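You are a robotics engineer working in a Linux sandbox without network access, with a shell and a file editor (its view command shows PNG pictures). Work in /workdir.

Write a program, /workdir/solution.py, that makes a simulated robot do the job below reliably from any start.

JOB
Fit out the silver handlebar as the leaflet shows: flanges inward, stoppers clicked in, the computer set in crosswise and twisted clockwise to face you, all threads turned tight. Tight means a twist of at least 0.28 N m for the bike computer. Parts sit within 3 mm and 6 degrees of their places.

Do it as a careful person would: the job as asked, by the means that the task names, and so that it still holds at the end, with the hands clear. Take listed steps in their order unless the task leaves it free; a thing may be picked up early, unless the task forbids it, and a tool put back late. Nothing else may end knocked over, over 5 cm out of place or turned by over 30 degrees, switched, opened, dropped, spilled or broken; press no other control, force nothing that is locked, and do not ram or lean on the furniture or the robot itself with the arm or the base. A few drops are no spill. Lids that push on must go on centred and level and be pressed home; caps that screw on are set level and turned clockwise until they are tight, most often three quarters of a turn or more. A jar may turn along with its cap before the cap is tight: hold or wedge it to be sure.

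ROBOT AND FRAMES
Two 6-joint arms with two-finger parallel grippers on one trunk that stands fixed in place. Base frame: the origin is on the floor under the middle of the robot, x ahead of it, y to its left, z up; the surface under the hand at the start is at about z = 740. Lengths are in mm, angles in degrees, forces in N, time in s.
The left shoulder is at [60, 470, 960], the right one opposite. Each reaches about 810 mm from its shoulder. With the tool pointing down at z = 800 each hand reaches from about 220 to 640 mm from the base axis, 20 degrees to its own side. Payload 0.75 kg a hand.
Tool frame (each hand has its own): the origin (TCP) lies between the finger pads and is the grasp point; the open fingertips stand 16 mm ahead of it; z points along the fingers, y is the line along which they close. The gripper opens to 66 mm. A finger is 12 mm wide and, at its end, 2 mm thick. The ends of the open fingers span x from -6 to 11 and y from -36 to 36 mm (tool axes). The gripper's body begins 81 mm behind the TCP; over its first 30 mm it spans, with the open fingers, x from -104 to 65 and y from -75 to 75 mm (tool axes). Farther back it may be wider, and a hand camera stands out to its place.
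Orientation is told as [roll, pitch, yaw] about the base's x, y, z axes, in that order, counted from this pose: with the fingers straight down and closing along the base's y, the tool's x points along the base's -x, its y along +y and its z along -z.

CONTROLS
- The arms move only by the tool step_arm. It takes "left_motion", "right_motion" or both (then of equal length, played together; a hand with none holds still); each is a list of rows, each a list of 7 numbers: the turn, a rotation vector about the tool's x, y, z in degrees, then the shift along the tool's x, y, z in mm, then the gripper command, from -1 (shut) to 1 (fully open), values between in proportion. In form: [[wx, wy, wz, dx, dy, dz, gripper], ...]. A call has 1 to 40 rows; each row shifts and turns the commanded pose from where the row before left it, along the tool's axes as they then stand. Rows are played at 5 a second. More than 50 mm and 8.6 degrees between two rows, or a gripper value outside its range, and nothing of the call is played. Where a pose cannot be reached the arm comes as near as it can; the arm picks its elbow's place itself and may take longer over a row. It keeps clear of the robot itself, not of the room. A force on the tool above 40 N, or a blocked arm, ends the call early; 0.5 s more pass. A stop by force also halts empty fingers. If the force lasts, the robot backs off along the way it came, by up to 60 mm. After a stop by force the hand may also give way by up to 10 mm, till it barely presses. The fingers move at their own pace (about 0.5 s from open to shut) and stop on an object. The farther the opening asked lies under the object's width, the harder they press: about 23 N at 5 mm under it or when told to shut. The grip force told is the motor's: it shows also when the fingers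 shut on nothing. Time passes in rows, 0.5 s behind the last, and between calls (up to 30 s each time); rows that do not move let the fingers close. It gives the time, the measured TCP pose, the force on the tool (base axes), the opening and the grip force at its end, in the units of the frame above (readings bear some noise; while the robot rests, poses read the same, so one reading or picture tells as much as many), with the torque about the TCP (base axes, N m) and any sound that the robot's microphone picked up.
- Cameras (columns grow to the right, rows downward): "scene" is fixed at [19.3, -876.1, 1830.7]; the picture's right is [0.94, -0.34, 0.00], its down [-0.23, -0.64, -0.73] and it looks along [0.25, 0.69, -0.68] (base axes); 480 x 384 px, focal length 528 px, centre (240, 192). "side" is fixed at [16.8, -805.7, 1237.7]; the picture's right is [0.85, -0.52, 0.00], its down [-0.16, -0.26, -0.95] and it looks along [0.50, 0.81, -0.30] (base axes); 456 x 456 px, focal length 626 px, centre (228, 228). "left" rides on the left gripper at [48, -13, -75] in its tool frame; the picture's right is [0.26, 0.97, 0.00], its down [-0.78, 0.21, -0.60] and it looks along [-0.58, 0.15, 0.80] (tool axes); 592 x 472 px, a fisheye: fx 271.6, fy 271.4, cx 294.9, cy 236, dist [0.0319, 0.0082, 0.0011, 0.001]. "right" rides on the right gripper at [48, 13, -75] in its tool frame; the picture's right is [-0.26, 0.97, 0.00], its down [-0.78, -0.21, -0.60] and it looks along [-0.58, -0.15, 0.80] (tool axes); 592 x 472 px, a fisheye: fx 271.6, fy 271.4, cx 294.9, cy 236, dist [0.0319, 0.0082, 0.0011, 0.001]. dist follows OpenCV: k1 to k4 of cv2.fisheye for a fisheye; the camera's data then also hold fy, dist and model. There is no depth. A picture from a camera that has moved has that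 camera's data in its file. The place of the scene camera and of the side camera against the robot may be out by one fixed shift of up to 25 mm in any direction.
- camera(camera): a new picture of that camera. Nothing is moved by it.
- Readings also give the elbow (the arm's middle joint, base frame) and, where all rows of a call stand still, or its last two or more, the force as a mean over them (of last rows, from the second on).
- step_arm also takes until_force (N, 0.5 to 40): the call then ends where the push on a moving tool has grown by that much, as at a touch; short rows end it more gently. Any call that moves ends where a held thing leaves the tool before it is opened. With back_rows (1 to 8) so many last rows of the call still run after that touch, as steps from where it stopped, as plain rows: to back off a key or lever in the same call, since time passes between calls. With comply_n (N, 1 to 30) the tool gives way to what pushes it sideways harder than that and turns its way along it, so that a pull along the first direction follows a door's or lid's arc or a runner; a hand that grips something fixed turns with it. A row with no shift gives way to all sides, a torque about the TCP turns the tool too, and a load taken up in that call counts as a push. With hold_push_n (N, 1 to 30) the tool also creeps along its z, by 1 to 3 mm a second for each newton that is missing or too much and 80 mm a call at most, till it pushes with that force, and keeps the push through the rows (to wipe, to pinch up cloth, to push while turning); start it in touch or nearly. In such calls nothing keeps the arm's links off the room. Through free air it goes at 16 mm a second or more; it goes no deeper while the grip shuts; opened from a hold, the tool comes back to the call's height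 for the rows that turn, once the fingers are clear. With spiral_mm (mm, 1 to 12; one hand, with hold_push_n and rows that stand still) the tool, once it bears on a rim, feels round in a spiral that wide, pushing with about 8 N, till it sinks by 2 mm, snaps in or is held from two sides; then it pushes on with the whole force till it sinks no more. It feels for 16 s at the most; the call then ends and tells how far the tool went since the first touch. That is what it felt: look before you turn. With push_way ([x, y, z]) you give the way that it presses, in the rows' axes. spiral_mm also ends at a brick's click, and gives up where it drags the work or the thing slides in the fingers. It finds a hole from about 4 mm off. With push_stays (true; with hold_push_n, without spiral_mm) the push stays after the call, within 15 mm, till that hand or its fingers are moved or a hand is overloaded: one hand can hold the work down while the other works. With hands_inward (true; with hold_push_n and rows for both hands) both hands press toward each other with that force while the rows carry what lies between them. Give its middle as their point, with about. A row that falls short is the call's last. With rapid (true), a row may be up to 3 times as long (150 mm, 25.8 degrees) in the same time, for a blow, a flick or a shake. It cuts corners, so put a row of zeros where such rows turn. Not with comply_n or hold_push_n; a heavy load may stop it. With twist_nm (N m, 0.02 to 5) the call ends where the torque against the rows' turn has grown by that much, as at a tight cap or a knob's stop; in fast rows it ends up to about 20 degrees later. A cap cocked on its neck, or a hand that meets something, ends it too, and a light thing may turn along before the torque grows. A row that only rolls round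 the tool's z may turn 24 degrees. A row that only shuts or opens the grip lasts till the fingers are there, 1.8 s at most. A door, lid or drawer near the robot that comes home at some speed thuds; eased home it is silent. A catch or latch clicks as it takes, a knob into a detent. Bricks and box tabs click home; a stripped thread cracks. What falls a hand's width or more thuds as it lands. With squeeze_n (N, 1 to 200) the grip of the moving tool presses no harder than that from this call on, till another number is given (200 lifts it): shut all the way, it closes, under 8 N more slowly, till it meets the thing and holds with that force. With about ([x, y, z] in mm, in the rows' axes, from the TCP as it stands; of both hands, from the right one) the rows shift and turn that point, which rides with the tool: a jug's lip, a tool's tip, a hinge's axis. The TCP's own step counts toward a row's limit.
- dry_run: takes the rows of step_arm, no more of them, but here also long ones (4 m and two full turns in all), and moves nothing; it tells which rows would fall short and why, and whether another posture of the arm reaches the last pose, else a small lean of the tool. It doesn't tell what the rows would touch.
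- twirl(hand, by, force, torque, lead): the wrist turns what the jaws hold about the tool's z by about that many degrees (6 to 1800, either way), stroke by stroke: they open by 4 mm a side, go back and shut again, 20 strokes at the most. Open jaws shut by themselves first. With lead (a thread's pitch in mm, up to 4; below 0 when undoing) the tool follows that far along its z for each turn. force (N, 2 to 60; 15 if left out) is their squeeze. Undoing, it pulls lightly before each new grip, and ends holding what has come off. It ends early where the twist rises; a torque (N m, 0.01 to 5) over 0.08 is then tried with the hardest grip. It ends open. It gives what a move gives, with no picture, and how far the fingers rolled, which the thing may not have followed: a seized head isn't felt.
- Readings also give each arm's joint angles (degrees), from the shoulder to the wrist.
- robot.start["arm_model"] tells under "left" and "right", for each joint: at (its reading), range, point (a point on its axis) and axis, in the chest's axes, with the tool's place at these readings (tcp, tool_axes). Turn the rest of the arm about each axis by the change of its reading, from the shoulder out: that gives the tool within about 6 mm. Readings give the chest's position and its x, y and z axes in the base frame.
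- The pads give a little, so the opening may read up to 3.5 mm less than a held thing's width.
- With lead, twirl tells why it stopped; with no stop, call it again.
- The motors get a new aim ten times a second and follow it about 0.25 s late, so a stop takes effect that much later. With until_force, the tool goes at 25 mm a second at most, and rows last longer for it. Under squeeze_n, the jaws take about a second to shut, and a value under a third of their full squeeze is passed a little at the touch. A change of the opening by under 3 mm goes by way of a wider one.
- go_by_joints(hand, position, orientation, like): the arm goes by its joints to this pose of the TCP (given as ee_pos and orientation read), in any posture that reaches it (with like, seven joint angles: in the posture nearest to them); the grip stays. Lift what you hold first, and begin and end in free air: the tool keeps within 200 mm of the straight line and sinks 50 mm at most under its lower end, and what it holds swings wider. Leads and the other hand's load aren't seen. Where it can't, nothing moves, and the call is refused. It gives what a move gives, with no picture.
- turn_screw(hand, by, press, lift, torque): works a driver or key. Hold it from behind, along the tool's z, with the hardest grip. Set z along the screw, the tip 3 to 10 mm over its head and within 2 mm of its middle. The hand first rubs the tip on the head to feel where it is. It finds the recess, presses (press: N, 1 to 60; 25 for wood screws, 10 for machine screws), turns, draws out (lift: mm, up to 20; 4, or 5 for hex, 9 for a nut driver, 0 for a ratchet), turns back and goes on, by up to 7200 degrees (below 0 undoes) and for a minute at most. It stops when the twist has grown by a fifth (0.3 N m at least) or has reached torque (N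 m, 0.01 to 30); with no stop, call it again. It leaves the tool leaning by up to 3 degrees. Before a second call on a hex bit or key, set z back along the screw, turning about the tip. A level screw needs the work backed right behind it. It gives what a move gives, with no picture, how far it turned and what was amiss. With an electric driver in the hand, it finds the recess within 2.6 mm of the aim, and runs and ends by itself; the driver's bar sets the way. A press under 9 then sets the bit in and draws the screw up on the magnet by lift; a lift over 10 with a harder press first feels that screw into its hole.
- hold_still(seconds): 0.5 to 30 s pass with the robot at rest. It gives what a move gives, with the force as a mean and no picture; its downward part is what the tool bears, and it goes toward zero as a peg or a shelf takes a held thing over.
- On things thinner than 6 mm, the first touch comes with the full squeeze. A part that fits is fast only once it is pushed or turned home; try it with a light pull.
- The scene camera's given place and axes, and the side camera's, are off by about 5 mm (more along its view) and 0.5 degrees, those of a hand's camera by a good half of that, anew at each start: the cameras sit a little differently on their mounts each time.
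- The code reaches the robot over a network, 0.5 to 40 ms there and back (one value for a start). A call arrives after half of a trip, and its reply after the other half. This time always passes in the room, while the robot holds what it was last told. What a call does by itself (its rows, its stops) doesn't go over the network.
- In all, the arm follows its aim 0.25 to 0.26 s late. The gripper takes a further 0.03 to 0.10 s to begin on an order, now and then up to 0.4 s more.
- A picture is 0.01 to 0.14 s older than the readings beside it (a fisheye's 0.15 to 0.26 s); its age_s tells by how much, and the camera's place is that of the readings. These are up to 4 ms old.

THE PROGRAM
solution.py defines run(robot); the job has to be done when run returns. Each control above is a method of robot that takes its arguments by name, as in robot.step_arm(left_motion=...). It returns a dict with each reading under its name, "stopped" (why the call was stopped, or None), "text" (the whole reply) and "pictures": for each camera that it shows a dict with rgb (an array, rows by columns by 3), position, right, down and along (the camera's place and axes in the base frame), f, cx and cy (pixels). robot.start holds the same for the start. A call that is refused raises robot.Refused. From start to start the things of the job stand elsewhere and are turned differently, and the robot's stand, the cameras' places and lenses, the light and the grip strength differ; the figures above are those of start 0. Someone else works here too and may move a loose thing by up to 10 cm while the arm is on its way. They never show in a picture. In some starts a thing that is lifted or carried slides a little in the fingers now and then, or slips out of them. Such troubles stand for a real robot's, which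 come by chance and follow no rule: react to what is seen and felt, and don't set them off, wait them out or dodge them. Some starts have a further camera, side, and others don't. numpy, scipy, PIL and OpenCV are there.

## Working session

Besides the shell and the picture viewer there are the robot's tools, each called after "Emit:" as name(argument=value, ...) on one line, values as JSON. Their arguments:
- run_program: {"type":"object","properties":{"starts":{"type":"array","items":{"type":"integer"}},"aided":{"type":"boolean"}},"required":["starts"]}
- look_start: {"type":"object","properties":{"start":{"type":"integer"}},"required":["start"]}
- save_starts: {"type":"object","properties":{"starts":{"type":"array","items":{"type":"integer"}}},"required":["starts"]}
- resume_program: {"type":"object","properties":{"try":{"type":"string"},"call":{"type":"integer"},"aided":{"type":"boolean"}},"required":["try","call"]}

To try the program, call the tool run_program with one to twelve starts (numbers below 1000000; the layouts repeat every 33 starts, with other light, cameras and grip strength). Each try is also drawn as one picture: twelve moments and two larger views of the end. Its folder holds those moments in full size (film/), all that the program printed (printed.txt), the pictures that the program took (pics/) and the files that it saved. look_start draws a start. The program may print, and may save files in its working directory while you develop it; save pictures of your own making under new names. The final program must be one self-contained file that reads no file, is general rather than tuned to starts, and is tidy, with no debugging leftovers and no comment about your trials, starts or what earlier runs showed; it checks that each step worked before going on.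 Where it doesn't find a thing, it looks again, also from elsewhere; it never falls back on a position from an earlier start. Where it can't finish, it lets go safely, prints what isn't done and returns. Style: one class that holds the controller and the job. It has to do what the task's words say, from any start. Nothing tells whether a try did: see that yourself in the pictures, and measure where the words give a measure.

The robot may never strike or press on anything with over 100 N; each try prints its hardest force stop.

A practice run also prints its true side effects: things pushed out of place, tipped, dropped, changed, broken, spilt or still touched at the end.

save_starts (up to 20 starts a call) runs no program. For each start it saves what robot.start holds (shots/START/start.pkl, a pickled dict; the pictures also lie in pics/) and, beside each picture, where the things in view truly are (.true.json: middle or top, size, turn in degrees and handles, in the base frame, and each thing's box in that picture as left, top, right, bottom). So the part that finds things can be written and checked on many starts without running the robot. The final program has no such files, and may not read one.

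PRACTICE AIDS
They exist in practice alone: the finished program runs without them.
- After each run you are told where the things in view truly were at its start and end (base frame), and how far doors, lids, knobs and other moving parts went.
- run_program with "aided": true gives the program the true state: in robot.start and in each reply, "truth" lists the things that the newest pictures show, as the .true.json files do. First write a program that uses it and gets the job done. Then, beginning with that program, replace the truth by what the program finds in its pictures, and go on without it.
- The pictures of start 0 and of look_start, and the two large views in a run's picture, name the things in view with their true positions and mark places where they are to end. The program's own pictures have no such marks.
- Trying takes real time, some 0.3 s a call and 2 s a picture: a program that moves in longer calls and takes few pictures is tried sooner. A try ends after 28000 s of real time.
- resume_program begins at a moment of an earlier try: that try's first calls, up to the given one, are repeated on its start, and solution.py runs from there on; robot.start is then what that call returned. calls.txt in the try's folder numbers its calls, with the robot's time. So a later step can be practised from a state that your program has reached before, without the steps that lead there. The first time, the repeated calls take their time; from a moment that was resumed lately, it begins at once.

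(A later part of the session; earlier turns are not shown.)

```bash
cd /workdir && sed -n 520,980p solution.py
```

```text
        """By how much the motors' aim has to lie past q to bear the arm's weight."""
        elbow, wrist, T, axes = self.chain(hand, q)
        pivots = np.stack([0 * elbow + self.shoulder[hand]] * 2 + [elbow] + [wrist] * 3, -2)
        weights = (elbow, wrist, wrist + T[..., :3, :3] @ [-10, 0, 100])
        levers = (np.cross(axes, at[..., None, :] - pivots)[..., 2] for at in weights)
        return sum(give * lever for give, lever in zip(self.WEIGHT_GIVE, levers))

    def anchor(self, hand):
        """After a call that has moved the motors' aim by itself, takes that aim to lie where the arm is."""
        self.aim[hand] = self.q[hand] + self.sag(hand, self.q[hand])

    def follow(self, paths, free=True):
        """Takes the hands along paths of true joint angles, aiming past each row by the joints' sag and friction.

        After a move through free air, what the arm has missed its goal by corrects the model of its aim.
        """
        aims, due = {}, {}
        for hand, path in paths.items():
            path = np.array(path) - self.offset[hand]
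            rows, due[hand] = [self.aim[hand]], self.q[hand]
            for q, sag in zip(path, self.sag(hand, path)):
                friction = self.FRICTION + np.abs(sag) / 2
                middle = q + friction * np.tanh((q - due[hand]) / (0.05 * DEG))
                due[hand] = np.clip(due[hand], middle - friction, middle + friction)
                rows.append(middle + sag)
            aims[hand] = self.spaced(hand, rows, 48, 8.4)
        stopped = self.play(aims)
        for hand in paths if free and not stopped else ():
            miss = self.q[hand] - due[hand]
            self.aim[hand] = self.aim[hand] + miss * np.clip(np.abs(miss) / (0.8 * DEG), 0.3, 1)
        return stopped

    def line(self, hand, T, step=10.0, turn_step=4.0):
        """The joint path of a straight move of the tool to T."""
        start = self.tool(hand)
        x = difference(T, start)
        count = int(np.ceil(max(np.linalg.norm(x[:3]) / step, np.linalg.norm(x[3:]) / DEG / turn_step, 1e-6)))
        poses = np.array([nudged(start, x * k / count) for k in range(1, count + 1)])
        return np.unwrap(np.vstack([self.true_q(hand), self.joints(hand, poses)]), axis=0)[1:]

    def slide(self, hand, T, step=10.0, free=True):
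        """Moves the tool straight to T; tells why it stopped."""
        return self.follow({hand: self.line(hand, T, step)}, free)

    def settle(self, hand, T, within=0.6, tries=6):
        """Corrects the pose in free air until the tool is at T."""
        for _ in range(tries):
            miss = difference(T, self.tool(hand))
            if np.linalg.norm(miss[:3]) < within and np.linalg.norm(miss[3:]) < within * DEG:
                break
            self.slide(hand, T)

    def loaded(self, hand, T, force, at):
        """The joint angles to aim at for a tool, held back at T, to bear at that point with this force and no other."""
        q = self.joints(hand, T)
        return q + self.jacobian(hand, q).T @ np.r_[force, np.cross(at - T[:3, 3], force)] / self.STIFFNESS

    def press(self, hand, T, force, at):
        """Builds up this force at that point, with the tool held back at T."""
        self.follow({hand: [self.loaded(hand, T, force * share, at) for share in np.linspace(0, 1, 5)]}, free=False)

    def relax(self, hand):
        """Takes the load off the arm where it stands."""
        self.slide(hand, self.tool(hand), free=False)

    def fingers(self, hand, opening):
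        """Opens or shuts the fingers; gives the width they end at."""
        self.opening[hand] = opening
        self.play({hand: [self.aim[hand]] * 3})
        return self.reply[hand + "_width"]

    # ------------------------------------------------------------------ pictures

    def view(self, hand, picture):
        """A picture of the hand's camera together with the state of the arm."""
        return {"hand": hand, "rgb": np.array(picture["rgb"], np.uint8), "q": self.q[hand].copy(),
                "width": float(self.reply[hand + "_width"]), "lens": self.lens[hand], "fix": np.zeros(6)}

    def look(self, hand, rested=False):
        """A new view from the hand, once it has come to rest."""
        if not rested:
            self.play({hand: [self.aim[hand]]})
        return self.view(hand, self.robot.camera(camera=hand)["pictures"][hand])

    def camera(self, view):
        """The calibrated pose of the camera that took this view."""
        hand = view["hand"]
        return nudged(self.pose(hand, view["q"] + self.offset[hand]) @ self.eye[hand], view["fix"])

    # ------------------------------------------------------------------ self-calibration

    def features(self, view):
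        """A picture's features: their rays, their descriptions, and whether they are grey like the table."""
        grey = cv2.cvtColor(view["rgb"], cv2.COLOR_RGB2GRAY)
        usable = cv2.erode(self.unhidden(view), np.ones((13, 13), np.uint8))
        keys, words = cv2.SIFT_create(1500, contrastThreshold=0.008).detectAndCompute(grey, usable)
        pixels = np.array([k.pt for k in keys]) - 0.25
        colour = sample(cv2.blur(view["rgb"], (9, 9)), pixels[None])[0] + 1.0
        tint = np.log(colour[:, :2] / colour[:, 1:])
        plain = np.linalg.norm(tint - np.median(tint, axis=0), axis=1) < 0.05
        return to_rays(view["lens"], pixels), np.sqrt(words / words.sum(1, keepdims=True)), plain

    @staticmethod
    def matches(features, cameras, gate):
        """Features seen in two pictures: the pictures' numbers, both rays, and whether they are grey."""
        found = []
        for i, (rays_i, words_i, plain) in enumerate(features):
            for j, (rays_j, words_j, _) in enumerate(features[:i]):
                base = cameras[j][:3, 3] - cameras[i][:3, 3]
                if not 15 < np.linalg.norm(base) < 380:
                    continue
                across = unit(np.cross(rays_i @ cameras[i][:3, :3].T, base)) @ cameras[j][:3, :3]
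                alike = words_i @ words_j.T
                alike[np.abs(across.astype(np.float32) @ rays_j.T.astype(np.float32)) > gate] = 0
                own, best = np.arange(len(alike)), alike.argmax(1)
                mutual, first = alike.argmax(0)[best] == own, 1 - alike[own, best]
                alike[own, best] = 0
                good = mutual & (first < 0.55 * (1 - alike.max(1))) & (first < 0.08)
                found += [(i, j, rays_i[k], rays_j[best[k]], plain[k]) for k in own[good]]
        return [np.array(column) for column in zip(*found)]

    @staticmethod
    def match_errors(A, B, rays_a, rays_b):
        """Per match, in radians: how far the rays miss each other and the table; and where they meet."""
        a, b = np.einsum("nij,nj->ni", A[:, :3, :3], rays_a), np.einsum("nij,nj->ni", B[:, :3, :3], rays_b)
        base = B[:, :3, 3] - A[:, :3, 3]
        across_a, across_b = np.cross(a, base), np.cross(b, base)
        miss = (across_a * b).sum(1) / np.sqrt((across_a ** 2).sum(1) + (across_b ** 2).sum(1))
        normal = np.cross(a, b)
        meet = A[:, :3, 3] + a * (-(across_b * normal).sum(1) / (normal ** 2).sum(1))[:, None]
        on_table = A[:, :3, 3] + a * ((TABLE - A[:, 2, 3]) / np.minimum(a[:, 2], -0.05))[:, None]
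        height = (np.cross(unit(on_table - B[:, :3, 3]), b) * unit(across_a)).sum(1) / 1.5
        return np.stack([miss, height], 1), meet

    def calibrate(self, views):
        """Finds the joints' zero errors and the cameras' places from what overlapping pictures share.

        Gives the number of matches that agree with the table's height, and the matched points in the room.
        """
        count = len(views)
        given = dict(self.eye)
        spread = np.r_[np.tile(np.r_[self.ZERO_SPREAD, self.EYE_SPREAD], 2), np.tile(self.VIEW_SPREAD, count)]

        def cameras(x):
            for k, hand in enumerate(HANDS):
                self.offset[hand] = x[12 * k:12 * k + 6]
                self.eye[hand] = nudged(given[hand], x[12 * k + 6:12 * k + 12])
            for view, fix in zip(views, x[24:].reshape(-1, 6)):
                view["fix"] = fix
            return np.array([self.camera(view) for view in views])

        def adjust(x, found, on_table, scales):
            a, b, rays_a, rays_b = found[:4]
            columns = np.concatenate([6 * a[:, None] + np.arange(6), 6 * b[:, None] + np.arange(6)], 1)
            tiny = np.diag([1e-3] * 3 + [1e-6] * 3)
            for scale in scales:
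                C = cameras(x)
                chain = np.c_[np.zeros((6 * count, 24)), np.eye(6 * count)]
                for k in range(24):
                    moved = cameras(x + 1e-5 * np.eye(len(x))[k])
                    chain[:, k] = np.concatenate([difference(m, c) for m, c in zip(moved, C)]) / 1e-5
                errors = self.match_errors(C[a], C[b], rays_a, rays_b)[0]
                J = np.zeros((len(a), 2, 12))
                for k, step in enumerate(tiny):
                    moved = np.array([nudged(c, step) for c in C])
                    J[..., k] = (self.match_errors(moved[a], C[b], rays_a, rays_b)[0] - errors) / step[k]
                    J[..., 6 + k] = (self.match_errors(C[a], moved[b], rays_a, rays_b)[0] - errors) / step[k]
                weight = np.c_[np.ones(len(a)), on_table] / (1 + (errors / scale) ** 2) ** 2 / (1.5 * scale) ** 2
                weight[:, 1] *= np.abs(errors[:, 0]) < 2 * scale
                H, g = np.zeros((6 * count, 6 * count)), np.zeros(6 * count)
                np.add.at(H, (columns[:, :, None], columns[:, None, :]), np.einsum("nri,nr,nrj->nij", J, weight, J))
                np.add.at(g, columns, np.einsum("nri,nr->ni", J, weight * errors))
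                x = x - np.linalg.solve(chain.T @ H @ chain + np.diag(spread ** -2), chain.T @ g + x / spread ** 2)
            C = cameras(x)
            return (x,) + self.match_errors(C[a], C[b], rays_a, rays_b)

        features = [self.features(view) for view in views]
        x = np.zeros(len(spread))
        found = self.matches(features, cameras(x), 0.2)
        x, errors, meet = adjust(x, found, np.zeros(len(found[0])), np.geomspace(0.1, 0.002, 10))
        found = self.matches(features, cameras(x), 0.012)
        x, errors, meet = adjust(x, found, np.zeros(len(found[0])), [0.003, 0.002])
        on_table = found[4] & (np.abs(meet - [470, 0, TABLE]) < [210, 520, 20]).all(1) & (np.abs(errors[:, 0]) < 0.003)
        x, errors, meet = adjust(x, found, on_table, [0.03, 0.015, 0.008, 0.004, 0.002, 0.0015, 0.0015, 0.0015])
        return int((np.abs(errors[on_table]) < 0.003).all(1).sum()), meet[np.abs(errors[:, 0]) < 0.003]

    # ------------------------------------------------------------------ fitting outlines

    def unhidden(self, view):
        """The pixels that show the room rather than the hand or the lens's rim."""
        if "free" not in view:
            lens, eye = view["lens"], self.eye[view["hand"]]
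            size = view["rgb"].shape[1::-1]
            grid = np.stack(np.meshgrid(np.linspace(0, size[0], 74), np.linspace(0, size[1], 59)), -1)
            rays = to_rays(lens, grid)
            margin = np.minimum(rays @ eye[2, :3] - 0.2, rays[..., 2] - 0.44).astype(np.float32)
            free = (cv2.resize(margin, size) > 0).astype(np.uint8)
            for side in (-1, 1):
                for piece in FINGER:
                    corners = apply(inverse(eye), (np.array(piece) + EY * view["width"] / 2) * [1, side, 1])
                    flat = corners[:, :2] / np.maximum(corners[:, 2:], 1)
                    hull = unit(corners[cv2.convexHull(flat.astype(np.float32), returnPoints=False)[:, 0]])
                    edge = np.linspace(hull, np.roll(hull, -1, 0), 8, axis=1).reshape(-1, 3)
                    cv2.fillPoly(free, [np.round(to_pixels(lens, edge)).astype(np.int32)], 0)
            view["free"] = cv2.erode(free, np.ones((5, 5), np.uint8))
        return view["free"]

    def in_sight(self, view, pixels):
        """One for each of these pixels that shows the room, else zero."""
        return sample(cv2.copyMakeBorder(self.unhidden(view), 1, 1, 1, 1, cv2.BORDER_CONSTANT, value=0), pixels + 1)

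    def tints(self, view):
        """Colours from all over the picture, and their tints."""
        colours = view["rgb"][::4, ::4][self.unhidden(view)[::4, ::4] > 0] + np.float32(1)
        return colours, np.log(colours[:, :2] / colours[:, 1:])

    def balanced(self, view):
        """The picture scaled so that the table's grey is one; a clipped channel counts as the brightest."""
        colours, tints = self.tints(view)
        grey = (np.abs(tints - self.cast[view["hand"]]) < 0.06).all(1) & (colours[:, 1] > 45) & (colours.max(1) < 245)
        rgb = view["rgb"] / np.median(colours[grey] if grey.sum() > 50 else colours, axis=0)
        return rgb + np.clip((view["rgb"] - np.float32(240)) / 10, 0, 1) * (rgb.max(2, keepdims=True) - rgb)

    def evidence(self, view, colour):
        """A picture that is the higher the more a pixel has this colour."""
        if colour not in view:
            rgb = view["plain"] if "plain" in view else cv2.GaussianBlur(self.balanced(view), (0, 0), 0.6)
            red, green, blue = np.moveaxis(rgb, -1, 0)
            light = rgb.mean(2)
            view[colour] = {"blue": lambda: np.clip((blue - red) / (light + 0.25), 0, 1),
                            "orange": lambda: np.clip((red - green) / (light + 0.25) - 0.15, 0, 1),
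                            "dark": lambda: np.clip(1.2 - 1.2 * rgb.max(2) - 1.5 * np.ptp(rgb, axis=2), 0, 1),
                            "green": lambda: np.clip((8 * green - 4 * (red + blue)) / (light + 0.25), 0, 1),
                            "display": lambda: np.clip(6 * green - 3 * (red + blue), 0, 1) * (light > 0.8),
                            "plain": lambda: rgb,
                            "metal": lambda: 1.5 * np.log(rgb + 0.2)}[colour]()
        return view[colour]

    def edges(self, solid, T, view, reach):
        """The outline's points in sight: place, direction, mm to the picture's edge, pixels per mm, and contrast."""
        local = inverse(self.camera(view)) @ T
        points, normals = outline(solid, inverse(local)[:3, 3])
        if len(points) < 4:
            return None
        pixels = to_pixels(view["lens"], apply(local, points))
        across = (to_pixels(view["lens"], apply(local, points + 0.1 * normals)) - pixels) / 0.1
        scale = np.linalg.norm(across, axis=1)
        seen = self.in_sight(view, pixels[:, None] + unit(across)[:, None] * np.array([[-2], [2]])).min(1) > 0
        if seen.sum() < 4:
            return None
        points, normals, pixels, across, scale = (a[seen] for a in (points, normals, pixels, across, scale))
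        half = int(np.ceil(2 * np.clip(reach * np.median(scale), 1.5, 30)))
        steps = np.arange(-half - 6, half + 7) / 2
        probes = pixels[:, None] + steps[:, None] * unit(across)[:, None]
        sideways = unit(across)[:, None, ::-1] * [1, -1]
        fall, change = (np.mean([sample(image, probes + k * sideways) for k in (-1, 0, 1)], axis=0)
                        for image in (self.evidence(view, solid["colour"]), self.evidence(view, "plain")))
        fall, change = fall[:, :-4] - fall[:, 4:], change[:, :-4] - change[:, 4:]
        if fall.ndim == 3:
            fall = np.linalg.norm(fall - gaussian_filter1d(fall, 4, axis=1), axis=2)
        fall = fall * (minimum_filter1d(self.in_sight(view, probes), 5, axis=1)[:, 2:-2] > 0)
        fall = (fall * (fall >= maximum_filter1d(fall, 3, axis=1)))[:, 4:-4]
        rows, best = np.arange(len(fall)), (fall / (1 + (2 * steps[6:-6] / half) ** 2)).argmax(1)
        # The colour score finds the edge; the plain colours, which blur evenly, place it.
        near = change[rows[:, None], best[:, None] + np.arange(1, 8)]
        near = (near * unit(near[:, 2:5].sum(1))[:, None]).sum(2)
        peak = near[:, 1:-1].argmax(1)
        before, top, after = (near[rows, peak + k] for k in range(3))
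        between = np.clip((after - before) / np.maximum(2 * top - before - after, 1e-6), -1, 1) / 2
        return points, normals, (steps[6:-6][best] + (peak - 2 + between) / 2) / scale, scale, fall[rows, best]

    def fit(self, solid, guess, views, spread, axes=np.eye(4), reaches=(6,) + CLOSE):
        """Lays the solid's outline on the pictures' edges; gives its pose and the share of the outline that is met.

        spread holds the guess's uncertainty along and about the axes of that frame, in mm and degrees.
        """
        T, share = guess, 0.0
        own = np.kron(np.eye(2), axes[:3, :3].T @ guess[:3, :3])
        firmness = own.T @ np.diag((np.array(spread) * np.repeat([1, DEG], 3)) ** -2.0) @ own
        for reach in reaches:
            found = [self.edges(shape, T, view, reach) for shape in solid.get("marks", [solid]) for view in views]
            found = [edges for edges in found if edges]
            if not found:
                return guess, 0.0
            points, normals, off, scale, contrast = (np.concatenate(column) for column in zip(*found))
            J = np.c_[normals, np.cross(points, normals)]
            trust = np.clip(contrast / 0.15, 0, 1) ** 2 * (contrast > 0.03)
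            noise = np.maximum(0.5 / scale + 0.1, reach / 4)
            gone, x = difference(inverse(guess) @ T, np.eye(4)), np.zeros(6)
            for width in (3, 2, 1.5, 1.5):
                weight = trust / (1 + ((off - J @ x) / (width * noise)) ** 2) ** 2 / (8 * noise ** 2)
                x = np.linalg.solve(J.T @ (J * weight[:, None]) + firmness, J.T @ (weight * off) - firmness @ gone)
            T = T @ nudged(np.eye(4), x)
            share = (trust * (np.abs(off - J @ x) < 2 * noise)).sum() / max(len(off), 25)
        return T, share

    # ------------------------------------------------------------------ finding things

    def patches(self, solid, views, low, high):
        """Middle and long axis of each place in this box where the pictures agree on the solid's colour, best first."""
        colour, radius = solid["patch"]
        xs, ys, zs = (np.arange(a, b, step) for a, b, step in zip(low, high, (3, 3, 8)))
        points = np.stack(np.meshgrid(zs, xs, ys, indexing="ij"), -1)[..., [1, 2, 0]]
        total, weights = np.zeros(points.shape[:3]), np.full(points.shape[:3], 0.02)
        for view in views:
            local = apply(inverse(self.camera(view)), points).astype(np.float32)
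            pixels = to_pixels(view["lens"], local)
            weight = self.in_sight(view, pixels) * (200 / np.linalg.norm(local, axis=-1)) ** 3
            total += weight * sample(self.evidence(view, colour), pixels)
            weights += weight
        mean = total / weights
        score = gaussian_filter(mean, (0, radius / 3, radius / 3)) - gaussian_filter(mean, (0, radius, radius))
        tops = np.argwhere((score == maximum_filter(score, (9, int(radius * 2.5), int(radius * 2.5)))) & (score > 0.1))
        found = []
        for k, i, j in tops[np.argsort(-score[tuple(tops.T)])]:
            near = np.linalg.norm(points[k] - points[k, i, j], axis=-1) < max(4 * radius, 7 * radius - 21)
            pieces = label(near & (gaussian_filter(mean[k], 1) > 0.6 * gaussian_filter(mean[k], radius / 3)[i, j]))[0]
            inside = points[k][(pieces == pieces[i, j]) & near]
            long = np.linalg.eigh(np.cov(inside[:, :2].T))[1][:, 1]
            found.append((inside.mean(0) if radius > 10 else points[k, i, j], np.arctan2(long[1], long[0])))
        return found

    def best_views(self, point, views, count=4):
        """The views that show this point largest, with nothing of the hand or the stand before it."""
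        scores = []
        for view in views:
            camera = self.camera(view)
            local = apply(inverse(camera), point + 12 * np.vstack([np.eye(3), -np.eye(3)]))
            seen = self.in_sight(view, to_pixels(view["lens"], local)[None]).mean()
            way = camera[:3, 3] - point
            sightline = point + unit(way) * np.arange(45, np.linalg.norm(way), 8)[:, None]
            hidden = distances(self.stand_blocks, sightline).min() < 4
            scores.append(seen ** 2 * (0.3 if hidden else 1) / np.linalg.norm(way))
        return [views[k] for k in np.argsort(scores)[::-1][:count] if scores[k] > 0.4 * max(scores)]

    def find(self, solid, views, low, high, count=1):
        """Poses of up to that many such things in this box."""
        found = []
        for middle, long in self.patches(solid, views, low, high)[:count + 6]:
            if any(np.linalg.norm(middle - T[:3, 3]) < 20 for T, _ in found):
                continue
            near = self.best_views(middle, views)
            best, share = None, 0.0
            for tilt, yaw, height in solid["postures"]:
                guess = frame(about(2, long + yaw * DEG) @ about(1, tilt * DEG), (*middle[:2], TABLE + height))
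                T, met = self.fit(solid, guess, near, (6, 6, 6, 2, 2, 20), reaches=ROUGH)
                if met > share:
                    best, share = T, met
                if share > 0.85 and (solid not in (GRIP, COMPUTER) or yaw > 90):
                    break
            if share > 0.5:
                found.append((best, share))
            if sum(share > 0.75 for _, share in found) == count:
                break
        return [T for T, _ in sorted(found, key=lambda entry: -entry[1])[:count]]

    def locate_stand(self, views):
        """Finds the computer mount and both ends of the bar; tells whether it did."""
        for mount in self.find(MOUNT, views, (450, -300, TABLE + 122), (800, 300, TABLE + 160), 2):
            for yaw in sorted(np.arange(-30, 30.1, 1.5), key=abs):
                S = frame(about(2, yaw * DEG), mount[:3, 3])
                fits = {}
                for hand in HANDS:
                    guess = S @ bar_end(SIDE[hand])
                    near = self.best_views(apply(guess, 30 * EZ), views)
                    fits[hand] = self.fit(BAR_END, guess, near, (6, 4, 5, 0.5, 1, 0.1), guess, ROUGH)
                if min(share for _, share in fits.values()) > 0.45:
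                    self.ends = {hand: T for hand, (T, _) in fits.items()}
                    across = (self.ends["left"] - self.ends["right"])[:3, 3]
                    self.stand = axis_frame(mount[:3, 3], EZ, across)
                    self.stand_blocks = stand_blocks(self.stand)
                    return True
        return False

    def locate_leaflet(self, points):
        """The leaflet behind the bar as an obstacle, from matched points; without them, as near as it can stand."""
        local = apply(inverse(self.stand), points)
        local = local[(np.abs(local - (90, 0, 0)) < (170, 340, 120)).all(1)]
        best, middle, slope = 15, np.array([45.0, 0, 0]), about(1, -54 * DEG)
        for yaw in np.arange(-24, 24.1, 2) * DEG:
            R = about(2, yaw) @ about(1, -54 * DEG)
            depth = local @ R[:, 2]
            for level in np.arange(-130, -15, 4):
                flat = np.abs(depth - level) < 5
                if flat.sum() > best:
                    best, slope = flat.sum(), R
                    middle = R @ [0, np.percentile(local[flat] @ R[:, 1], (3, 97)).mean(), level]
        return block(self.stand @ frame(slope, middle) @ frame(p=(0, 0, -30)), (230, 250, 33))

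    # ------------------------------------------------------------------ planning

    def obstacles(self, skip=None):
        """The table first, then all else that is in the way, but for one part."""
        lying = [part for part in self.parts if part is not skip and part["pose"] is not None]
        return self.fixtures + [b for part in lying for b in blocks_of(part["solid"], part["pose"])]

    def leeway(self, hand, q):
        """By how many degrees the arm stays clear of its limits and of a straight elbow or wrist."""
        motors = q - self.offset[hand]
        room = np.minimum(motors - self.limits[hand][0], self.limits[hand][1] - motors).min(-1) - 4 * DEG
        return np.min([room, q[..., 2] - 13 * DEG, q[..., 4] - 15 * DEG, 140 * DEG - np.abs(q[..., 3])], axis=0) / DEG

    def gaps(self, hand, q, width, blocks, load=None):
        """For sets of joint angles: the room round the fingertips with their load, and round the rest of the arm."""
        elbow, wrist, T, _ = self.chain(hand, q)
        fingers = np.vstack([(FINGER_BALLS + [0, width / 2, 0, 0]) * [1, side, 1, 1] for side in (-1, 1)])
        front = fingers[:, 2] > -20
        tips = fingers[front] if load is None else np.vstack([fingers[front], load])
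        balls = np.vstack([tips, fingers[~front], HAND_BALLS])
        points = balls[:, :3] @ np.swapaxes(T[..., :3, :3], -1, -2) + T[..., None, :3, 3]
        forearm = wrist[..., None, :] + np.linspace(0.15, 1, 6)[:, None] * (elbow - wrist)[..., None, :]
        room = distances(blocks, np.concatenate([points, forearm], -2)) - np.r_[balls[:, 3], np.full(6, 38)]
        return room[..., :len(tips)].min(-1), room[..., len(tips):].min(-1)

    def room(self, hand, q, blocks):
        """For sets of joint angles: the least room round the arm, with its fingers and its load as they are now."""
        part = self.held[hand]
        load = None if part is None else balls_of(part["solid"], part["in_hand"])
        return np.minimum(*self.gaps(hand, q, max(self.opening[hand], self.reply[hand + "_width"]), blocks, load))

    def detours(self, hand, start, goal):
        """Joint angles by which a way round might lead: back from both ends, and high between them."""
        ends = self.pose(hand, np.array([start, goal]))
        vias = [shifted(T, by) for T in ends for d in (25, 60, 120, 200)
                for by in (d * EZ, -d * T[:3, 2], d * (EZ - EX) / 1.4, -d * EX)]
        for share in self.chance.uniform(-0.1, 1.1, 60):
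            T = self.pose(hand, start + share * (goal - start))
            place = *(T[:2, 3] + self.chance.normal((-30, 0), 50)), self.chance.uniform(880, 1060)
            vias.append(frame(turn(self.chance.normal(0, 0.15, 3)) @ T[:3, :3], place))
        vias = self.joints(hand, np.array(vias))
        return vias[self.leeway(hand, vias) > 0]

    def route(self, hand, goal):
        """A joint path to the goal that keeps clear of everything known, slower where it is tight; or None."""
        start, blocks = self.true_q(hand), self.obstacles()
        nodes, way = np.array([start, goal]), [0, 1]
        ends, ends_room = self.pose(hand, nodes), self.room(hand, nodes, blocks)

        def passable(a, b):
            q = np.array([a] + self.spaced(hand, [a, b], 14, 5))
            away = np.linalg.norm(self.pose(hand, q)[:, None, :3, 3] - ends[:, :3, 3], axis=-1)
            return (self.room(hand, q, blocks) > np.minimum(25, (ends_room - 1.5 + 0.15 * away).min(1))).all()

        if not passable(start, goal):
            vias = self.detours(hand, start, goal)
            nodes = np.vstack([nodes, vias[self.room(hand, vias, blocks) > min(25, ends_room.min())]])
            cost = np.linalg.norm((nodes[:, None] - nodes) * [5, 5, 4, 1.5, 2, 1], axis=-1) + 0.3
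            passed = set()
            while True:
                length, before = dijkstra(cost, indices=1, return_predecessors=True)
                if np.isinf(length[0]):
                    return None
                way = [0]
                while way[-1] != 1:
                    way.append(before[way[-1]])
                for i, j in zip(way[:-1], way[1:]):
                    if (i, j) not in passed and not passable(nodes[i], nodes[j]):
                        cost[i, j] = cost[j, i] = np.inf
                        break
                    passed.add((i, j))
                else:
```

```bash
cd /workdir && sed -n 980,1430p solution.py
```

```text
                else:
                    break
        path = np.array([start] + self.spaced(hand, nodes[way], 5, 1.1))
        rows = np.r_[0, np.cumsum(1 / np.clip(self.room(hand, path[1:], blocks) / 7, 2, 6.5))]
        at = np.linspace(0, rows[-1], int(np.ceil(rows[-1])) + 1)[1:]
        return np.stack([np.interp(at, rows, angles) for angles in path.T], -1)

    def back_out(self, hand):
        """Moves the hand a little way out of a tight place, to where it has the most room."""
        T = self.tool(hand)
        ways = unit([-T[:3, 2], EZ - T[:3, 2], EZ, -EX])
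        q = self.joints(hand, frame(p=ways[:, None] * np.array([[10], [20], [30], [40]])) @ T)
        merit = np.where(self.leeway(hand, q) > -8, np.minimum(self.room(hand, q, self.obstacles()), 15), -50).sum(1)
        self.slide(hand, shifted(T, 40 * ways[merit.argmax()]), 5, free=False)

    def travel(self, hand, T):
        """Takes the tool to T through free air."""
        goal = self.joints(hand, T)
        if self.leeway(hand, goal) < -2:
            raise RuntimeError(f"the {hand} hand cannot reach its goal")
        path = self.route(hand, goal)
        if path is None:
            self.back_out(hand)
            path = self.route(hand, goal)
        if path is None:
            raise RuntimeError(f"the {hand} hand finds no free way")
        if self.follow({hand: path}) or np.abs(goal - self.true_q(hand)).max() > 6 * DEG:
            raise RuntimeError(f"the {hand} hand was stopped on its way")

    def strain(self, hand, q):
        """The cost of working near the arm's limits."""
        leeway = self.leeway(hand, q)
        return np.where(leeway > 0, (np.maximum(20 - leeway, 0) / 10) ** 2, np.inf)

    @staticmethod
    def crowding(tips, body):
        """The cost of passing with only so much room round the fingertips and round the arm."""
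        cost = 0.6 * np.maximum(4 - tips, 0) ** 2 + (np.maximum(20 - body, 0) / 4) ** 2
        return np.where((tips > -1) & (body > 2), cost, np.inf)

    def grasp_costs(self, hand, part, tools, prices, margin=0.0):
        """What it costs to take the part with each of these tool poses, and the way in and the opening for each.

        Poses that cannot come within the margin of the best are not looked into.
        """
        shape = tools.shape[:-2]
        tools, prices = tools.reshape(-1, 4, 4), np.broadcast_to(prices, shape).ravel()
        costs, entries = np.full(len(tools), np.inf), np.zeros((len(tools), 4))
        queue = np.flatnonzero((tools[:, 2, 2] < -0.25) & (prices < np.inf))
        least = prices[queue] + self.strain(hand, self.joints(hand, tools[queue]))
        queue, least = queue[np.argsort(least)], np.sort(least)
        blocks, across = np.array(self.obstacles(part)), part["solid"]["across"]
        for first in range(0, len(queue), 40):
            if least[first] >= costs.min() + margin:
                break
            some = queue[first:first + 40]
            shut, body = self.gaps(hand, self.joints(hand, tools[some]), across - 2, blocks)
            possible = self.crowding(shut, body) < np.inf
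            some, shut = some[possible], shut[possible]
            for upward, slack, price in ((0, 16, 0), (0, 9, 2), (1, 16, 0.5), (1, 9, 2.5)) if len(some) else ():
                ways = upward * EZ - (1 - upward) * tools[some, :3, 2]
                offsets = ways[:, None] * np.array([[0], [12], [28], [48], [70]])
                q = self.joints(hand, frame(p=offsets) @ tools[some, None])
                tips, body = (gap.min(1) for gap in self.gaps(hand, q, across + slack, blocks))
                cost = prices[some] + price + self.strain(hand, q).max(1) + self.crowding(np.minimum(tips, shut), body)
                cheaper = cost < costs[some]
                costs[some[cheaper]] = cost[cheaper]
                entries[some[cheaper]] = np.c_[ways, np.full(len(some), across + slack)][cheaper]
        return costs.reshape(shape), entries.reshape(shape + (4,))

    def threading(self, hand, in_hand, stations):
        """The best way to carry a part, held like that, along the bar: its cost and its tool pose at the bar's end."""
        rolls = np.arange(-48, 49, 8.0)
        upright = inverse(axis_frame(in_hand[:3, 3], in_hand[:3, 2], -EZ))
        at_end = self.ends[hand] @ frame(about(2, rolls * DEG)) @ upright
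        q = self.joints(hand, frame(p=np.outer(stations, self.ends[hand][:3, 2])) @ at_end[:, None])
        tips, body = (gap.min(1) for gap in self.gaps(hand, q, RELEASE, self.fixtures))
        leeway = self.leeway(hand, q).min(1)
        cost = (rolls / 30) ** 2 + self.crowding(tips, body + 4) + (np.maximum(30 - leeway, 0) / 10) ** 2
        cost[leeway < 0] = np.inf
        return cost.min(), at_end[cost.argmin()]

    def mounting(self, hand, solid, in_hand, seat):
        """Like threading, all the way to the seat; also the station reached, for a collar may stop short of it."""
        ways = []
        for goal, price in ((seat, 0), (20, 15)) if solid is COLLAR and seat > 20 else ((seat, 0),):
            cost, T = self.threading(hand, in_hand, np.linspace(-solid["tubes"][-1][1] - 25, goal, 3))
            ways.append((cost + price, T, goal))
        return min(ways, key=lambda way: way[0])

    @staticmethod
    def holds(solid):
        """Ways to hold the part, as the tool's pose in its frame, each with its price."""
        if solid is COMPUTER:
            return [(clasping(flip, lean, along, roll, 6 - 0.4 * abs(roll)),
                     (along / 20) ** 2 + abs(roll) / 2 + max(lean - 40, 0) / 5)
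                    for flip in (0, 180) for lean in (-45, -38, -30, -20, 0, 20, 28, 36, 43, 49)
                    for along in (-24, -12, 0, 12, 24) for roll in (0, -10, 10)]
        if solid is GRIP:
            ways = [(along, pitch, depth, ((along - 30) / 28) ** 2 + (pitch / 25) ** 2 + (depth - 3) / 4)
                    for along in (-25, 0, 18, 32) for pitch in (-20, 0, 20, 40) for depth in (3, 7, 10, 12.5)
                    if along < 32 or pitch >= 0]
        elif solid is COLLAR:
            ways = [(-1, pitch, depth, ((pitch - 10) / 25) ** 2 + ((depth - 3) / 4) ** 2)
                    for pitch in (-45, -20, 0, 12, 28, 45, 60, 70) for depth in (3, 5, 7, 10, 12.5)]
        else:
            ways = [(along, pitch, depth, ((pitch - 45) / 25) ** 2 + abs(depth - 7) / 4 + price)
                    for pitch in (-20, 0, 12, 28, 45, 60) for depth in (3, 7, 10)
                    for along, price in ((max(flush(pitch, depth), -6), 0), (0, 6))]
        return [(holding(np.eye(4), along, 0, pitch, depth), price) for along, pitch, depth, price in ways]

    def grasps(self, solid, price_of):
        """Tool poses in the part's frame with their prices, to which price_of adds what each hold costs later on."""
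        holds = self.holds(solid)
        turns = frame(about(2, np.arange(0, 360, 360 if solid is COMPUTER else 6) * DEG))
        turns = np.vstack([turns, frame(about(1, np.pi)) @ turns]) if solid is COLLAR else turns
        prices = [price + price_of(inverse(hold)) for hold, price in holds]
        return np.vstack([turns @ hold for hold, _ in holds]), np.repeat(prices, len(turns))

    def plan_pick(self, part, uses):
        """The best way to take the part where it lies; uses holds the grasps of each hand that may take it."""
        plans = []
        for hand, (grasps, prices) in uses.items():
            tools = part["pose"] @ grasps
            costs, entries = self.grasp_costs(hand, part, tools, prices + 8 * tools[:, 2, 1] ** 2)
            k = costs.argmin()
            plans.append({"cost": costs[k], "hand": hand, "grasp": grasps[k], "entry": entries[k]})
        return min(plans, key=lambda plan: plan["cost"])

    def free_places(self, part, pose):
        """Poses on clear spots of the table in which the part could lie as it does in this pose."""
        solid, R = part["solid"], pose[:3, :3]
        height = max(outer * np.hypot(*R[2, :2]) - z * R[2, 2] for *ends, _, outer in solid["tubes"] for z in ends)
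        spots = np.array([(*(self.stand[:2, 3] + (x, y)), TABLE + 12)
                          for x in range(-300, -80, 30) for y in range(-385, 386, 35)])
        size = np.linalg.norm(balls_of(solid, np.eye(4))[:, :3], axis=1).max()
        spots = spots[distances(self.obstacles(part)[1:], spots) > size + 18]
        yaws = np.arange(0, 360, 15 if solid is COMPUTER else 360 if abs(R[2, 2]) > 0.9 else 45) * DEG
        return (frame(p=spots[:, None] + (height - 12) * EZ) @ frame(about(2, yaws) @ R)).reshape(-1, 4, 4)

    def plan_relay(self, part, uses):
        """The best way to move the part to where it can be taken for its use; at worst to the table's middle."""
        places = self.free_places(part, part["pose"])
        carries = []
        for hand in HANDS:
            grasps, prices = self.grasps(part["solid"], lambda in_hand: 0)
            tools = part["pose"] @ grasps
            costs, entries = self.grasp_costs(hand, part, tools, prices + 8 * tools[:, 2, 1] ** 2, 8)
            good = np.argsort(costs)[:np.isfinite(costs).sum()]
            for k in good[np.unique(np.geomspace(1, len(good), 14).astype(int)) - 1] if len(good) else ():
                carries.append((hand, grasps[k], costs[k], entries[k]))
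        if not carries or not len(places):
            return {"cost": np.inf}
        carrying = np.min([cost + self.strain(hand, self.joints(hand, places @ grasp))
                           for hand, grasp, cost, _ in carries], axis=0)
        onward = 60 + np.linalg.norm(places[:, :2, 3] - (320, 0), axis=1) / 5
        for hand, (grasps, prices) in uses.items():
            good = np.flatnonzero(prices < prices.min() + 4)
            good = good[::len(good) // 40 + 1]
            costs = self.grasp_costs(hand, part, places[:, None] @ grasps[good], prices[good] + carrying[:, None], 4)[0]
            onward = np.fmin(onward, costs.min(1, initial=np.inf) - np.nan_to_num(carrying, posinf=0))
        plans = []
        for hand, grasp, cost, entry in carries:
            costs, exits = self.grasp_costs(hand, part, places @ grasp, cost + onward)
            k = costs.argmin()
            plans.append({"cost": costs[k], "hand": hand, "grasp": grasp, "entry": entry,
                          "place": places[k], "exit": exits[k]})
        return min(plans, key=lambda plan: plan["cost"])

    # ------------------------------------------------------------------ surveying the table

    def move_both(self, position, yaw, lean):
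        """Takes both hands to mirrored poses high over the table."""
        goals = {hand: self.joints(hand, mirrored(hand, position, yaw, lean)) for hand in HANDS}
        if self.follow({hand: self.spaced(hand, [self.true_q(hand), goals[hand]], 30, 7) for hand in HANDS}):
            raise RuntimeError("a hand was stopped while looking round")

    def survey(self, shift):
        """Pictures of the whole table from both hands."""
        self.opening = dict.fromkeys(HANDS, OPEN)
        views = []
        for position, yaw, lean in SURVEY:
            self.move_both(np.add(position, shift), yaw, lean)
            self.play({hand: [self.aim[hand]] for hand in HANDS})
            views += [self.look(hand, rested=True) for hand in HANDS]
        self.move_both(*PARKED)
        return views

    def park(self, hand):
        """Takes the hand out of the way, unless it is there."""
        T = mirrored(hand, *PARKED)
        if np.linalg.norm(difference(T, self.tool(hand)) * np.repeat([1, 100], 3)) > 25:
            self.travel(hand, T)

    def make_way(self, hand):
        """Parks the other hand."""
        self.park(HANDS[1 - HANDS.index(hand)])

    def get_bearings(self):
        """Calibrates the arms and finds the stand, the leaflet and the parts."""
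        views, given = [], dict(self.eye)
        for shift in SHIFTS:
            views = views[-20:] + self.survey(shift)
            self.eye = dict(given)
            agreeing, points = self.calibrate(views)
            if agreeing > 100 and self.locate_stand(views):
                break
        else:
            raise RuntimeError("the handlebar was not found")
        neighbours = [block(self.stand @ frame(p=(0, side * (off + 400), -140)), (600, 400, height))
                      for side in (-1, 1) for off, height in ((520, 55), (640, 200))]
        self.sockets = dict.fromkeys(HANDS, self.stand)
        self.fixed = ROOM + self.stand_blocks + [self.locate_leaflet(points)] + neighbours
        self.take_stock(views)

    def take_stock(self, views):
        """Finds the parts that still lie on the table, and the rests under the grips."""
        x, y = self.stand[:2, 3]
        low, high = (x - 385, y - 540, TABLE + 8), (x + 20, y + 540, TABLE + 42)
        self.parts = [part for part in self.parts if "seat" in part]
        for solid, count in ((GRIP, 2), (COLLAR, 4), (STOPPER, 2), (COMPUTER, 1)):
            count -= sum(part["solid"] is solid for part in self.parts)
            if count:
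                self.parts += [{"solid": solid, "pose": T} for T in self.find(solid, views, low, high, count)]
        for part in self.parts:
            if part["solid"] is GRIP and 26 < part["pose"][2, 3] - TABLE < 40:
                T = axis_frame(part["pose"][:3, 3], part["pose"][:3, 2] * (1, 1, 0), EZ)
                self.rests = [old for old in self.rests if np.linalg.norm(old[:3, 3] - T[:3, 3]) > 150] + [T]
        for rest in self.rests:
            for part in (part for part in self.parts if part["solid"] is COLLAR):
                local = inverse(rest) @ part["pose"]
                if np.hypot(*local[:2, 3]) < 5 and abs(local[2, 2]) > 0.98:
                    part["pose"] = rest @ frame(p=local[2, 3] * EZ)
        self.fixtures = self.fixed + [b for T in self.rests for b in rest_blocks(T)]

    # ------------------------------------------------------------------ picking up

    def refit(self, part, views):
        """Measures a lying part anew; tells whether it is still about where it was."""
        solid, best = part["solid"], (None, 0.0)
        for reaches in (CLOSE, (10, 7, 5, 3, 2, 1, 0.7)):
            best = better(best, self.fit(solid, part["pose"], views, (6, 6, 3, 2, 2, 10), reaches=reaches))
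            if best[1] > 0.7:
                break
        latest = self.fit(solid, best[0], views[-1:], np.full(6, 0.5), reaches=(1,))[1] if best[1] > 0.5 else 0.0
        if latest > 0.4:
            part["pose"] = best[0]
        return latest > 0.4

    def pick(self, part, plan):
        """Takes the part as planned, looking at it twice on the way in, and draws it clear."""
        hand, way, name, views = plan["hand"], plan["entry"][:3], part["solid"]["name"], []
        self.make_way(hand)
        self.opening[hand] = plan["entry"][3]
        self.travel(hand, shifted(part["pose"] @ plan["grasp"], 70 * way))
        for off in (24, 0):
            views.append(self.look(hand))
            if not self.refit(part, views):
                raise RuntimeError(f"the {name} is not where it was")
            T = part["pose"] @ plan["grasp"]
            if self.slide(hand, shifted(T, off * way), 10 if off else 5):
                raise RuntimeError(f"the {hand} hand was stopped on its way to the {name}")
        self.settle(hand, T, 1.0, 3)
        width = self.fingers(hand, 0)
        if abs(width - part["solid"]["across"] + 2) > 4.5:
            self.fingers(hand, plan["entry"][3])
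            self.slide(hand, shifted(T, 70 * way))
            raise RuntimeError(f"the fingers did not close on the {name}")
        planned, middle = inverse(plan["grasp"]), (inverse(self.tool(hand)) @ part["pose"])[:3, 3]
        part["in_hand"] = axis_frame(middle * (1, 0, 1), planned[:3, 2] * (1, 0, 1), planned[:3, 1])
        if part["solid"] is COLLAR and part["in_hand"][0, 2] < 0:
            part["in_hand"] = part["in_hand"] @ frame(about(1, np.pi))
        raised = shifted(self.tool(hand), 7 * EZ)
        if "seat" in part and not self.comes_free(hand):
            part["turned"] = True
            self.let_go(hand)
            raise RuntimeError(f"the {name} is locked in its seat")
        part["origin"], part["pose"], self.held[hand] = part["pose"], None, part
        part.pop("seat", None)
        if self.slide(hand, raised, 5) or self.slide(hand, shifted(raised, 55 * way)):
            raise RuntimeError(f"the {hand} hand was stopped while lifting the {name}")

    def comes_free(self, hand):
        """Pulls lightly upward on what the fingers hold; tells whether it came."""
        T = self.tool(hand)
        self.press(hand, T, 6 * EZ, T[:3, 3])
        risen = self.tool(hand)[2, 3] - T[2, 3]
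        self.relax(hand)
        return risen > 4

    def check_hold(self, hand, view):
        """Measures how the part lies in the fingers; tells whether it could."""
        part, tool = self.held[hand], self.pose(hand, view["q"] + self.offset[hand])
        best, middle = (None, 0.0), part["in_hand"][:3, 3]
        for angle in (0, 15, -15, 30, -30, 50, -50, 75, -75):
            for x, z in ((0, 0), (0, 6), (6, 0), (-6, 0), (0, -6)):
                if best[1] < 0.85:
                    guess = tool @ frame(about(1, angle * DEG), middle + (x, 0, z)) @ frame(p=-middle) @ part["in_hand"]
                    T, share = self.fit(part["solid"], guess, [view], (4, 0.7, 4, 3, 10, 3), tool, CLOSE)
                    best = (T, share) if share > best[1] + 0.04 else best
        if best[1] > 0.5:
            part["in_hand"] = inverse(tool) @ best[0]
        return best[1] > 0.5

    def set_down(self, hand, T, way, opening):
        """Lays the held part down with the tool at T."""
        part = self.held[hand]
        self.travel(hand, shifted(T, 8 * EZ + 50 * way))
        self.slide(hand, shifted(T, 8 * EZ))
        self.slide(hand, shifted(T, -2 * EZ), 3, free=False)
        part["pose"], self.held[hand] = self.tool(hand) @ part["in_hand"], None
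        self.fingers(hand, opening)
        self.slide(hand, shifted(self.tool(hand), 60 * way))

    def lay_aside(self, hand):
        """Puts the held part back where it came from, or else on a clear spot of the table."""
        part = self.held[hand]
        ways = [part["origin"]] + [downward((0, 0, 0), 0, lean) @ part["in_hand"] for lean in (0, 30, -30)]
        places = [part["origin"][None]] + [self.free_places(part, pose) for pose in ways]
        tools = np.vstack(places) @ inverse(part["in_hand"])
        prices = np.repeat([0, 40, 80, 80, 80], [len(some) for some in places])
        costs, exits = self.grasp_costs(hand, part, tools, prices)
        if costs.min() == np.inf:
            raise RuntimeError(f"there is no place for the {part['solid']['name']}")
        self.set_down(hand, tools[costs.argmin()], exits[costs.argmin(), :3], exits[costs.argmin(), 3])

    def stage(self, part, uses):
        """Plans a pick that suits the part's use, first moving the part to a better place if need be."""
        ideal = min(prices.min() for _, prices in uses.values())
        bearable = ideal + (8 if part["solid"] in (STOPPER, COMPUTER) else 40)
        for _ in range(4):
            plan = self.plan_pick(part, uses)
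            relay = self.plan_relay(part, uses) if plan["cost"] > bearable else plan
            awkward = min(plan["cost"], relay["cost"]) > bearable
            if awkward and part["solid"] is COMPUTER and "seat" not in part and self.swivel(part):
                continue
            if relay["cost"] + 6 >= plan["cost"]:
                break
            self.pick(part, relay)
            self.set_down(relay["hand"], relay["place"] @ relay["grasp"], relay["exit"][:3], relay["exit"][3])
        else:
            plan = self.plan_pick(part, uses)
        if plan["cost"] == np.inf:
            raise RuntimeError(f"no hand can get at the {part['solid']['name']}")
        return plan

    # ------------------------------------------------------------------ fitting out the bar

    def on_bar(self, hand, s):
        """The pose on the bar's axis that lies so far in from its end."""
        return self.ends[hand] @ frame(p=s * EZ)

    def station(self, hand, T):
        """How far in from the bar's end T lies."""
        return (inverse(self.ends[hand]) @ T)[2, 3]

    def sight_end(self, hand):
        """Measures the bar's end closely, with the camera of the hand that will work on it."""
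        self.opening[hand], views = OPEN, []
        for roll in (-15, 30, 5):
            self.travel(hand, drawn_back(holding(self.ends[hand], 5, SIDE[hand] * roll, 15), 40))
            views.append(self.look(hand))
        T, share = self.fit(BAR_END, self.ends[hand], views, (4, 4, 4, 0.5, 0.7, 0.1), self.ends[hand])
        if share > 0.4:
            self.ends[hand] = axis_frame(T[:3, 3], T[:3, 2], EZ)

    def seen_on_bar(self, hand, solid, near, views, play=0.7):
        """Fits a part's outline on the bar, near that station and cocked by about play degrees at most."""
        shapes = [STOPPER_HEAD if solid is STOPPER else dict(solid, shaft=11.1)]
        if solid is COLLAR and near < 20:
            shapes.append(BUTTED_COLLAR)
        spread = 1.5, 1.5, 5, play, play, 0.1
        best = better(*(self.fit(shape, self.on_bar(hand, near + off), views, spread, self.ends[hand], CLOSE)
                        for shape in shapes for off in (0, -5, -10, -18, 5)))
        return best

    def locate_on_bar(self, hand, part):
        """Measures where on the bar a part sits, from here and else from other sides; gives its station."""
        views = []
        for roll in (None, 20, -20):
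            if roll:
                self.opening[hand] = OPEN
                self.travel(hand, drawn_back(holding(part["pose"], -25, roll, 15), 55))
            views = views[-1:] + [self.look(hand)]
            T, share = self.seen_on_bar(hand, part["solid"], self.station(hand, part["pose"]), views)
            if share > (0.45 if roll else 0.55):
                part["pose"] = axis_frame(T[:3, 3], self.ends[hand][:3, 2], EZ)
                return self.station(hand, T)
        self.parts = [other for other in self.parts if other is not part]
        raise RuntimeError(f"the {part['solid']['name']} is not on the bar")

    def offered(self, hand, lined_up, tilt, place):
        """The tool pose that holds the part nose down by that tilt, with its front at that place from the bar's end."""
        part, end = self.held[hand], self.ends[hand]
        front = frame(p=-part["solid"]["tubes"][-1][1] * EZ)
        return end @ frame(about(0, tilt * DEG), place) @ front @ inverse(end) @ lined_up @ inverse(part["in_hand"])

    def line_up(self, hand, seat, tilt, place):
        """Brings the held part before the bar's end; gives its pose were it level and at that end."""
        part = self.held[hand]
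        for _ in range(4):
            cost, T, part["reach"] = self.mounting(hand, part["solid"], part["in_hand"], seat)
            if cost == np.inf:
                break
            lined_up = T @ part["in_hand"]
            self.travel(hand, self.offered(hand, lined_up, tilt, place - 17 * EZ))
            seen = self.check_hold(hand, self.look(hand))
            T = self.offered(hand, lined_up, tilt, place - EZ)
            swing = np.abs(difference(T, self.tool(hand))[3:]).max()
            if seen and swing < 8 * DEG and self.leeway(hand, self.joints(hand, T)) > 0:
                self.slide(hand, T, 4)
                self.settle(hand, T, 0.7)
                return lined_up
        raise RuntimeError(f"the {part['solid']['name']} cannot be lined up with the bar")

    def started(self, hand):
        """Whether the held part is on the bar: a stopper by how far it has gone in, a ring by its looks."""
        part, end = self.held[hand], self.ends[hand]
        solid, T, share = part["solid"], self.carried(hand), 1.0
        if solid is not STOPPER:
            T, share = self.seen_on_bar(hand, solid, self.station(hand, T), [self.look(hand)], 4)
        tip = apply(inverse(end) @ T, solid["tubes"][-1][1] * EZ)
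        if share < 0.6 or tip[2] < 4 or np.hypot(*tip[:2]) > 4 or T[:3, 2] @ end[:3, 2] < np.cos(9 * DEG):
            return False
        part["in_hand"] = inverse(self.tool(hand)) @ T
        return True

    def thread(self, hand, seat):
        """Starts the held part on the bar: a ring is hooked over the end and levelled, a stopper circles in."""
        part, end = self.held[hand], self.ends[hand]
        solid, front = part["solid"], part["solid"]["tubes"][-1][1]
        for aside, up in ((0, 0.3), (0, -1), (0, 1.6), (1.2, 0.3), (-1.2, 0.3)):
            stages = np.array(PLUGGING if solid is STOPPER else HOOKING) + (0, aside, up, 0, 0, 0)
            lined_up, path = self.line_up(hand, seat, stages[0, 0], stages[0, 1:4]), []
            for tilt, *place, push, down in np.linspace(stages[:-1], stages[1:], 5, axis=1)[:, 1:].reshape(-1, 6):
                T = self.offered(hand, lined_up, tilt, place)
                path.append(self.loaded(hand, T, push * end[:3, 2] - down * EZ, end[:3, 3]))
            part["seat"] = hand, seat
            self.follow({hand: path}, free=False)
            if self.started(hand) or self.clicked:
                return
            self.relax(hand)
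            back = self.station(hand, self.carried(hand)) + front + 20
            self.slide(hand, shifted(self.tool(hand), -back * end[:3, 2]), 5, free=False)
            del part["seat"]
        raise RuntimeError(f"the {solid['name']} does not go on the bar")

    def wiggle(self, hand, T, force, at):
        """Frees a ring that has jammed on the bar, by swinging it a little about that point while pushing."""
        swings = frame(about(2, np.array([0, 0, 1.2, 2.5, 0, -2.5, -1.2, 0]) * DEG), at) @ frame(p=-at) @ T
        path = [self.loaded(hand, pose, min(k, 1) * force, at) for k, pose in enumerate(swings)]
```

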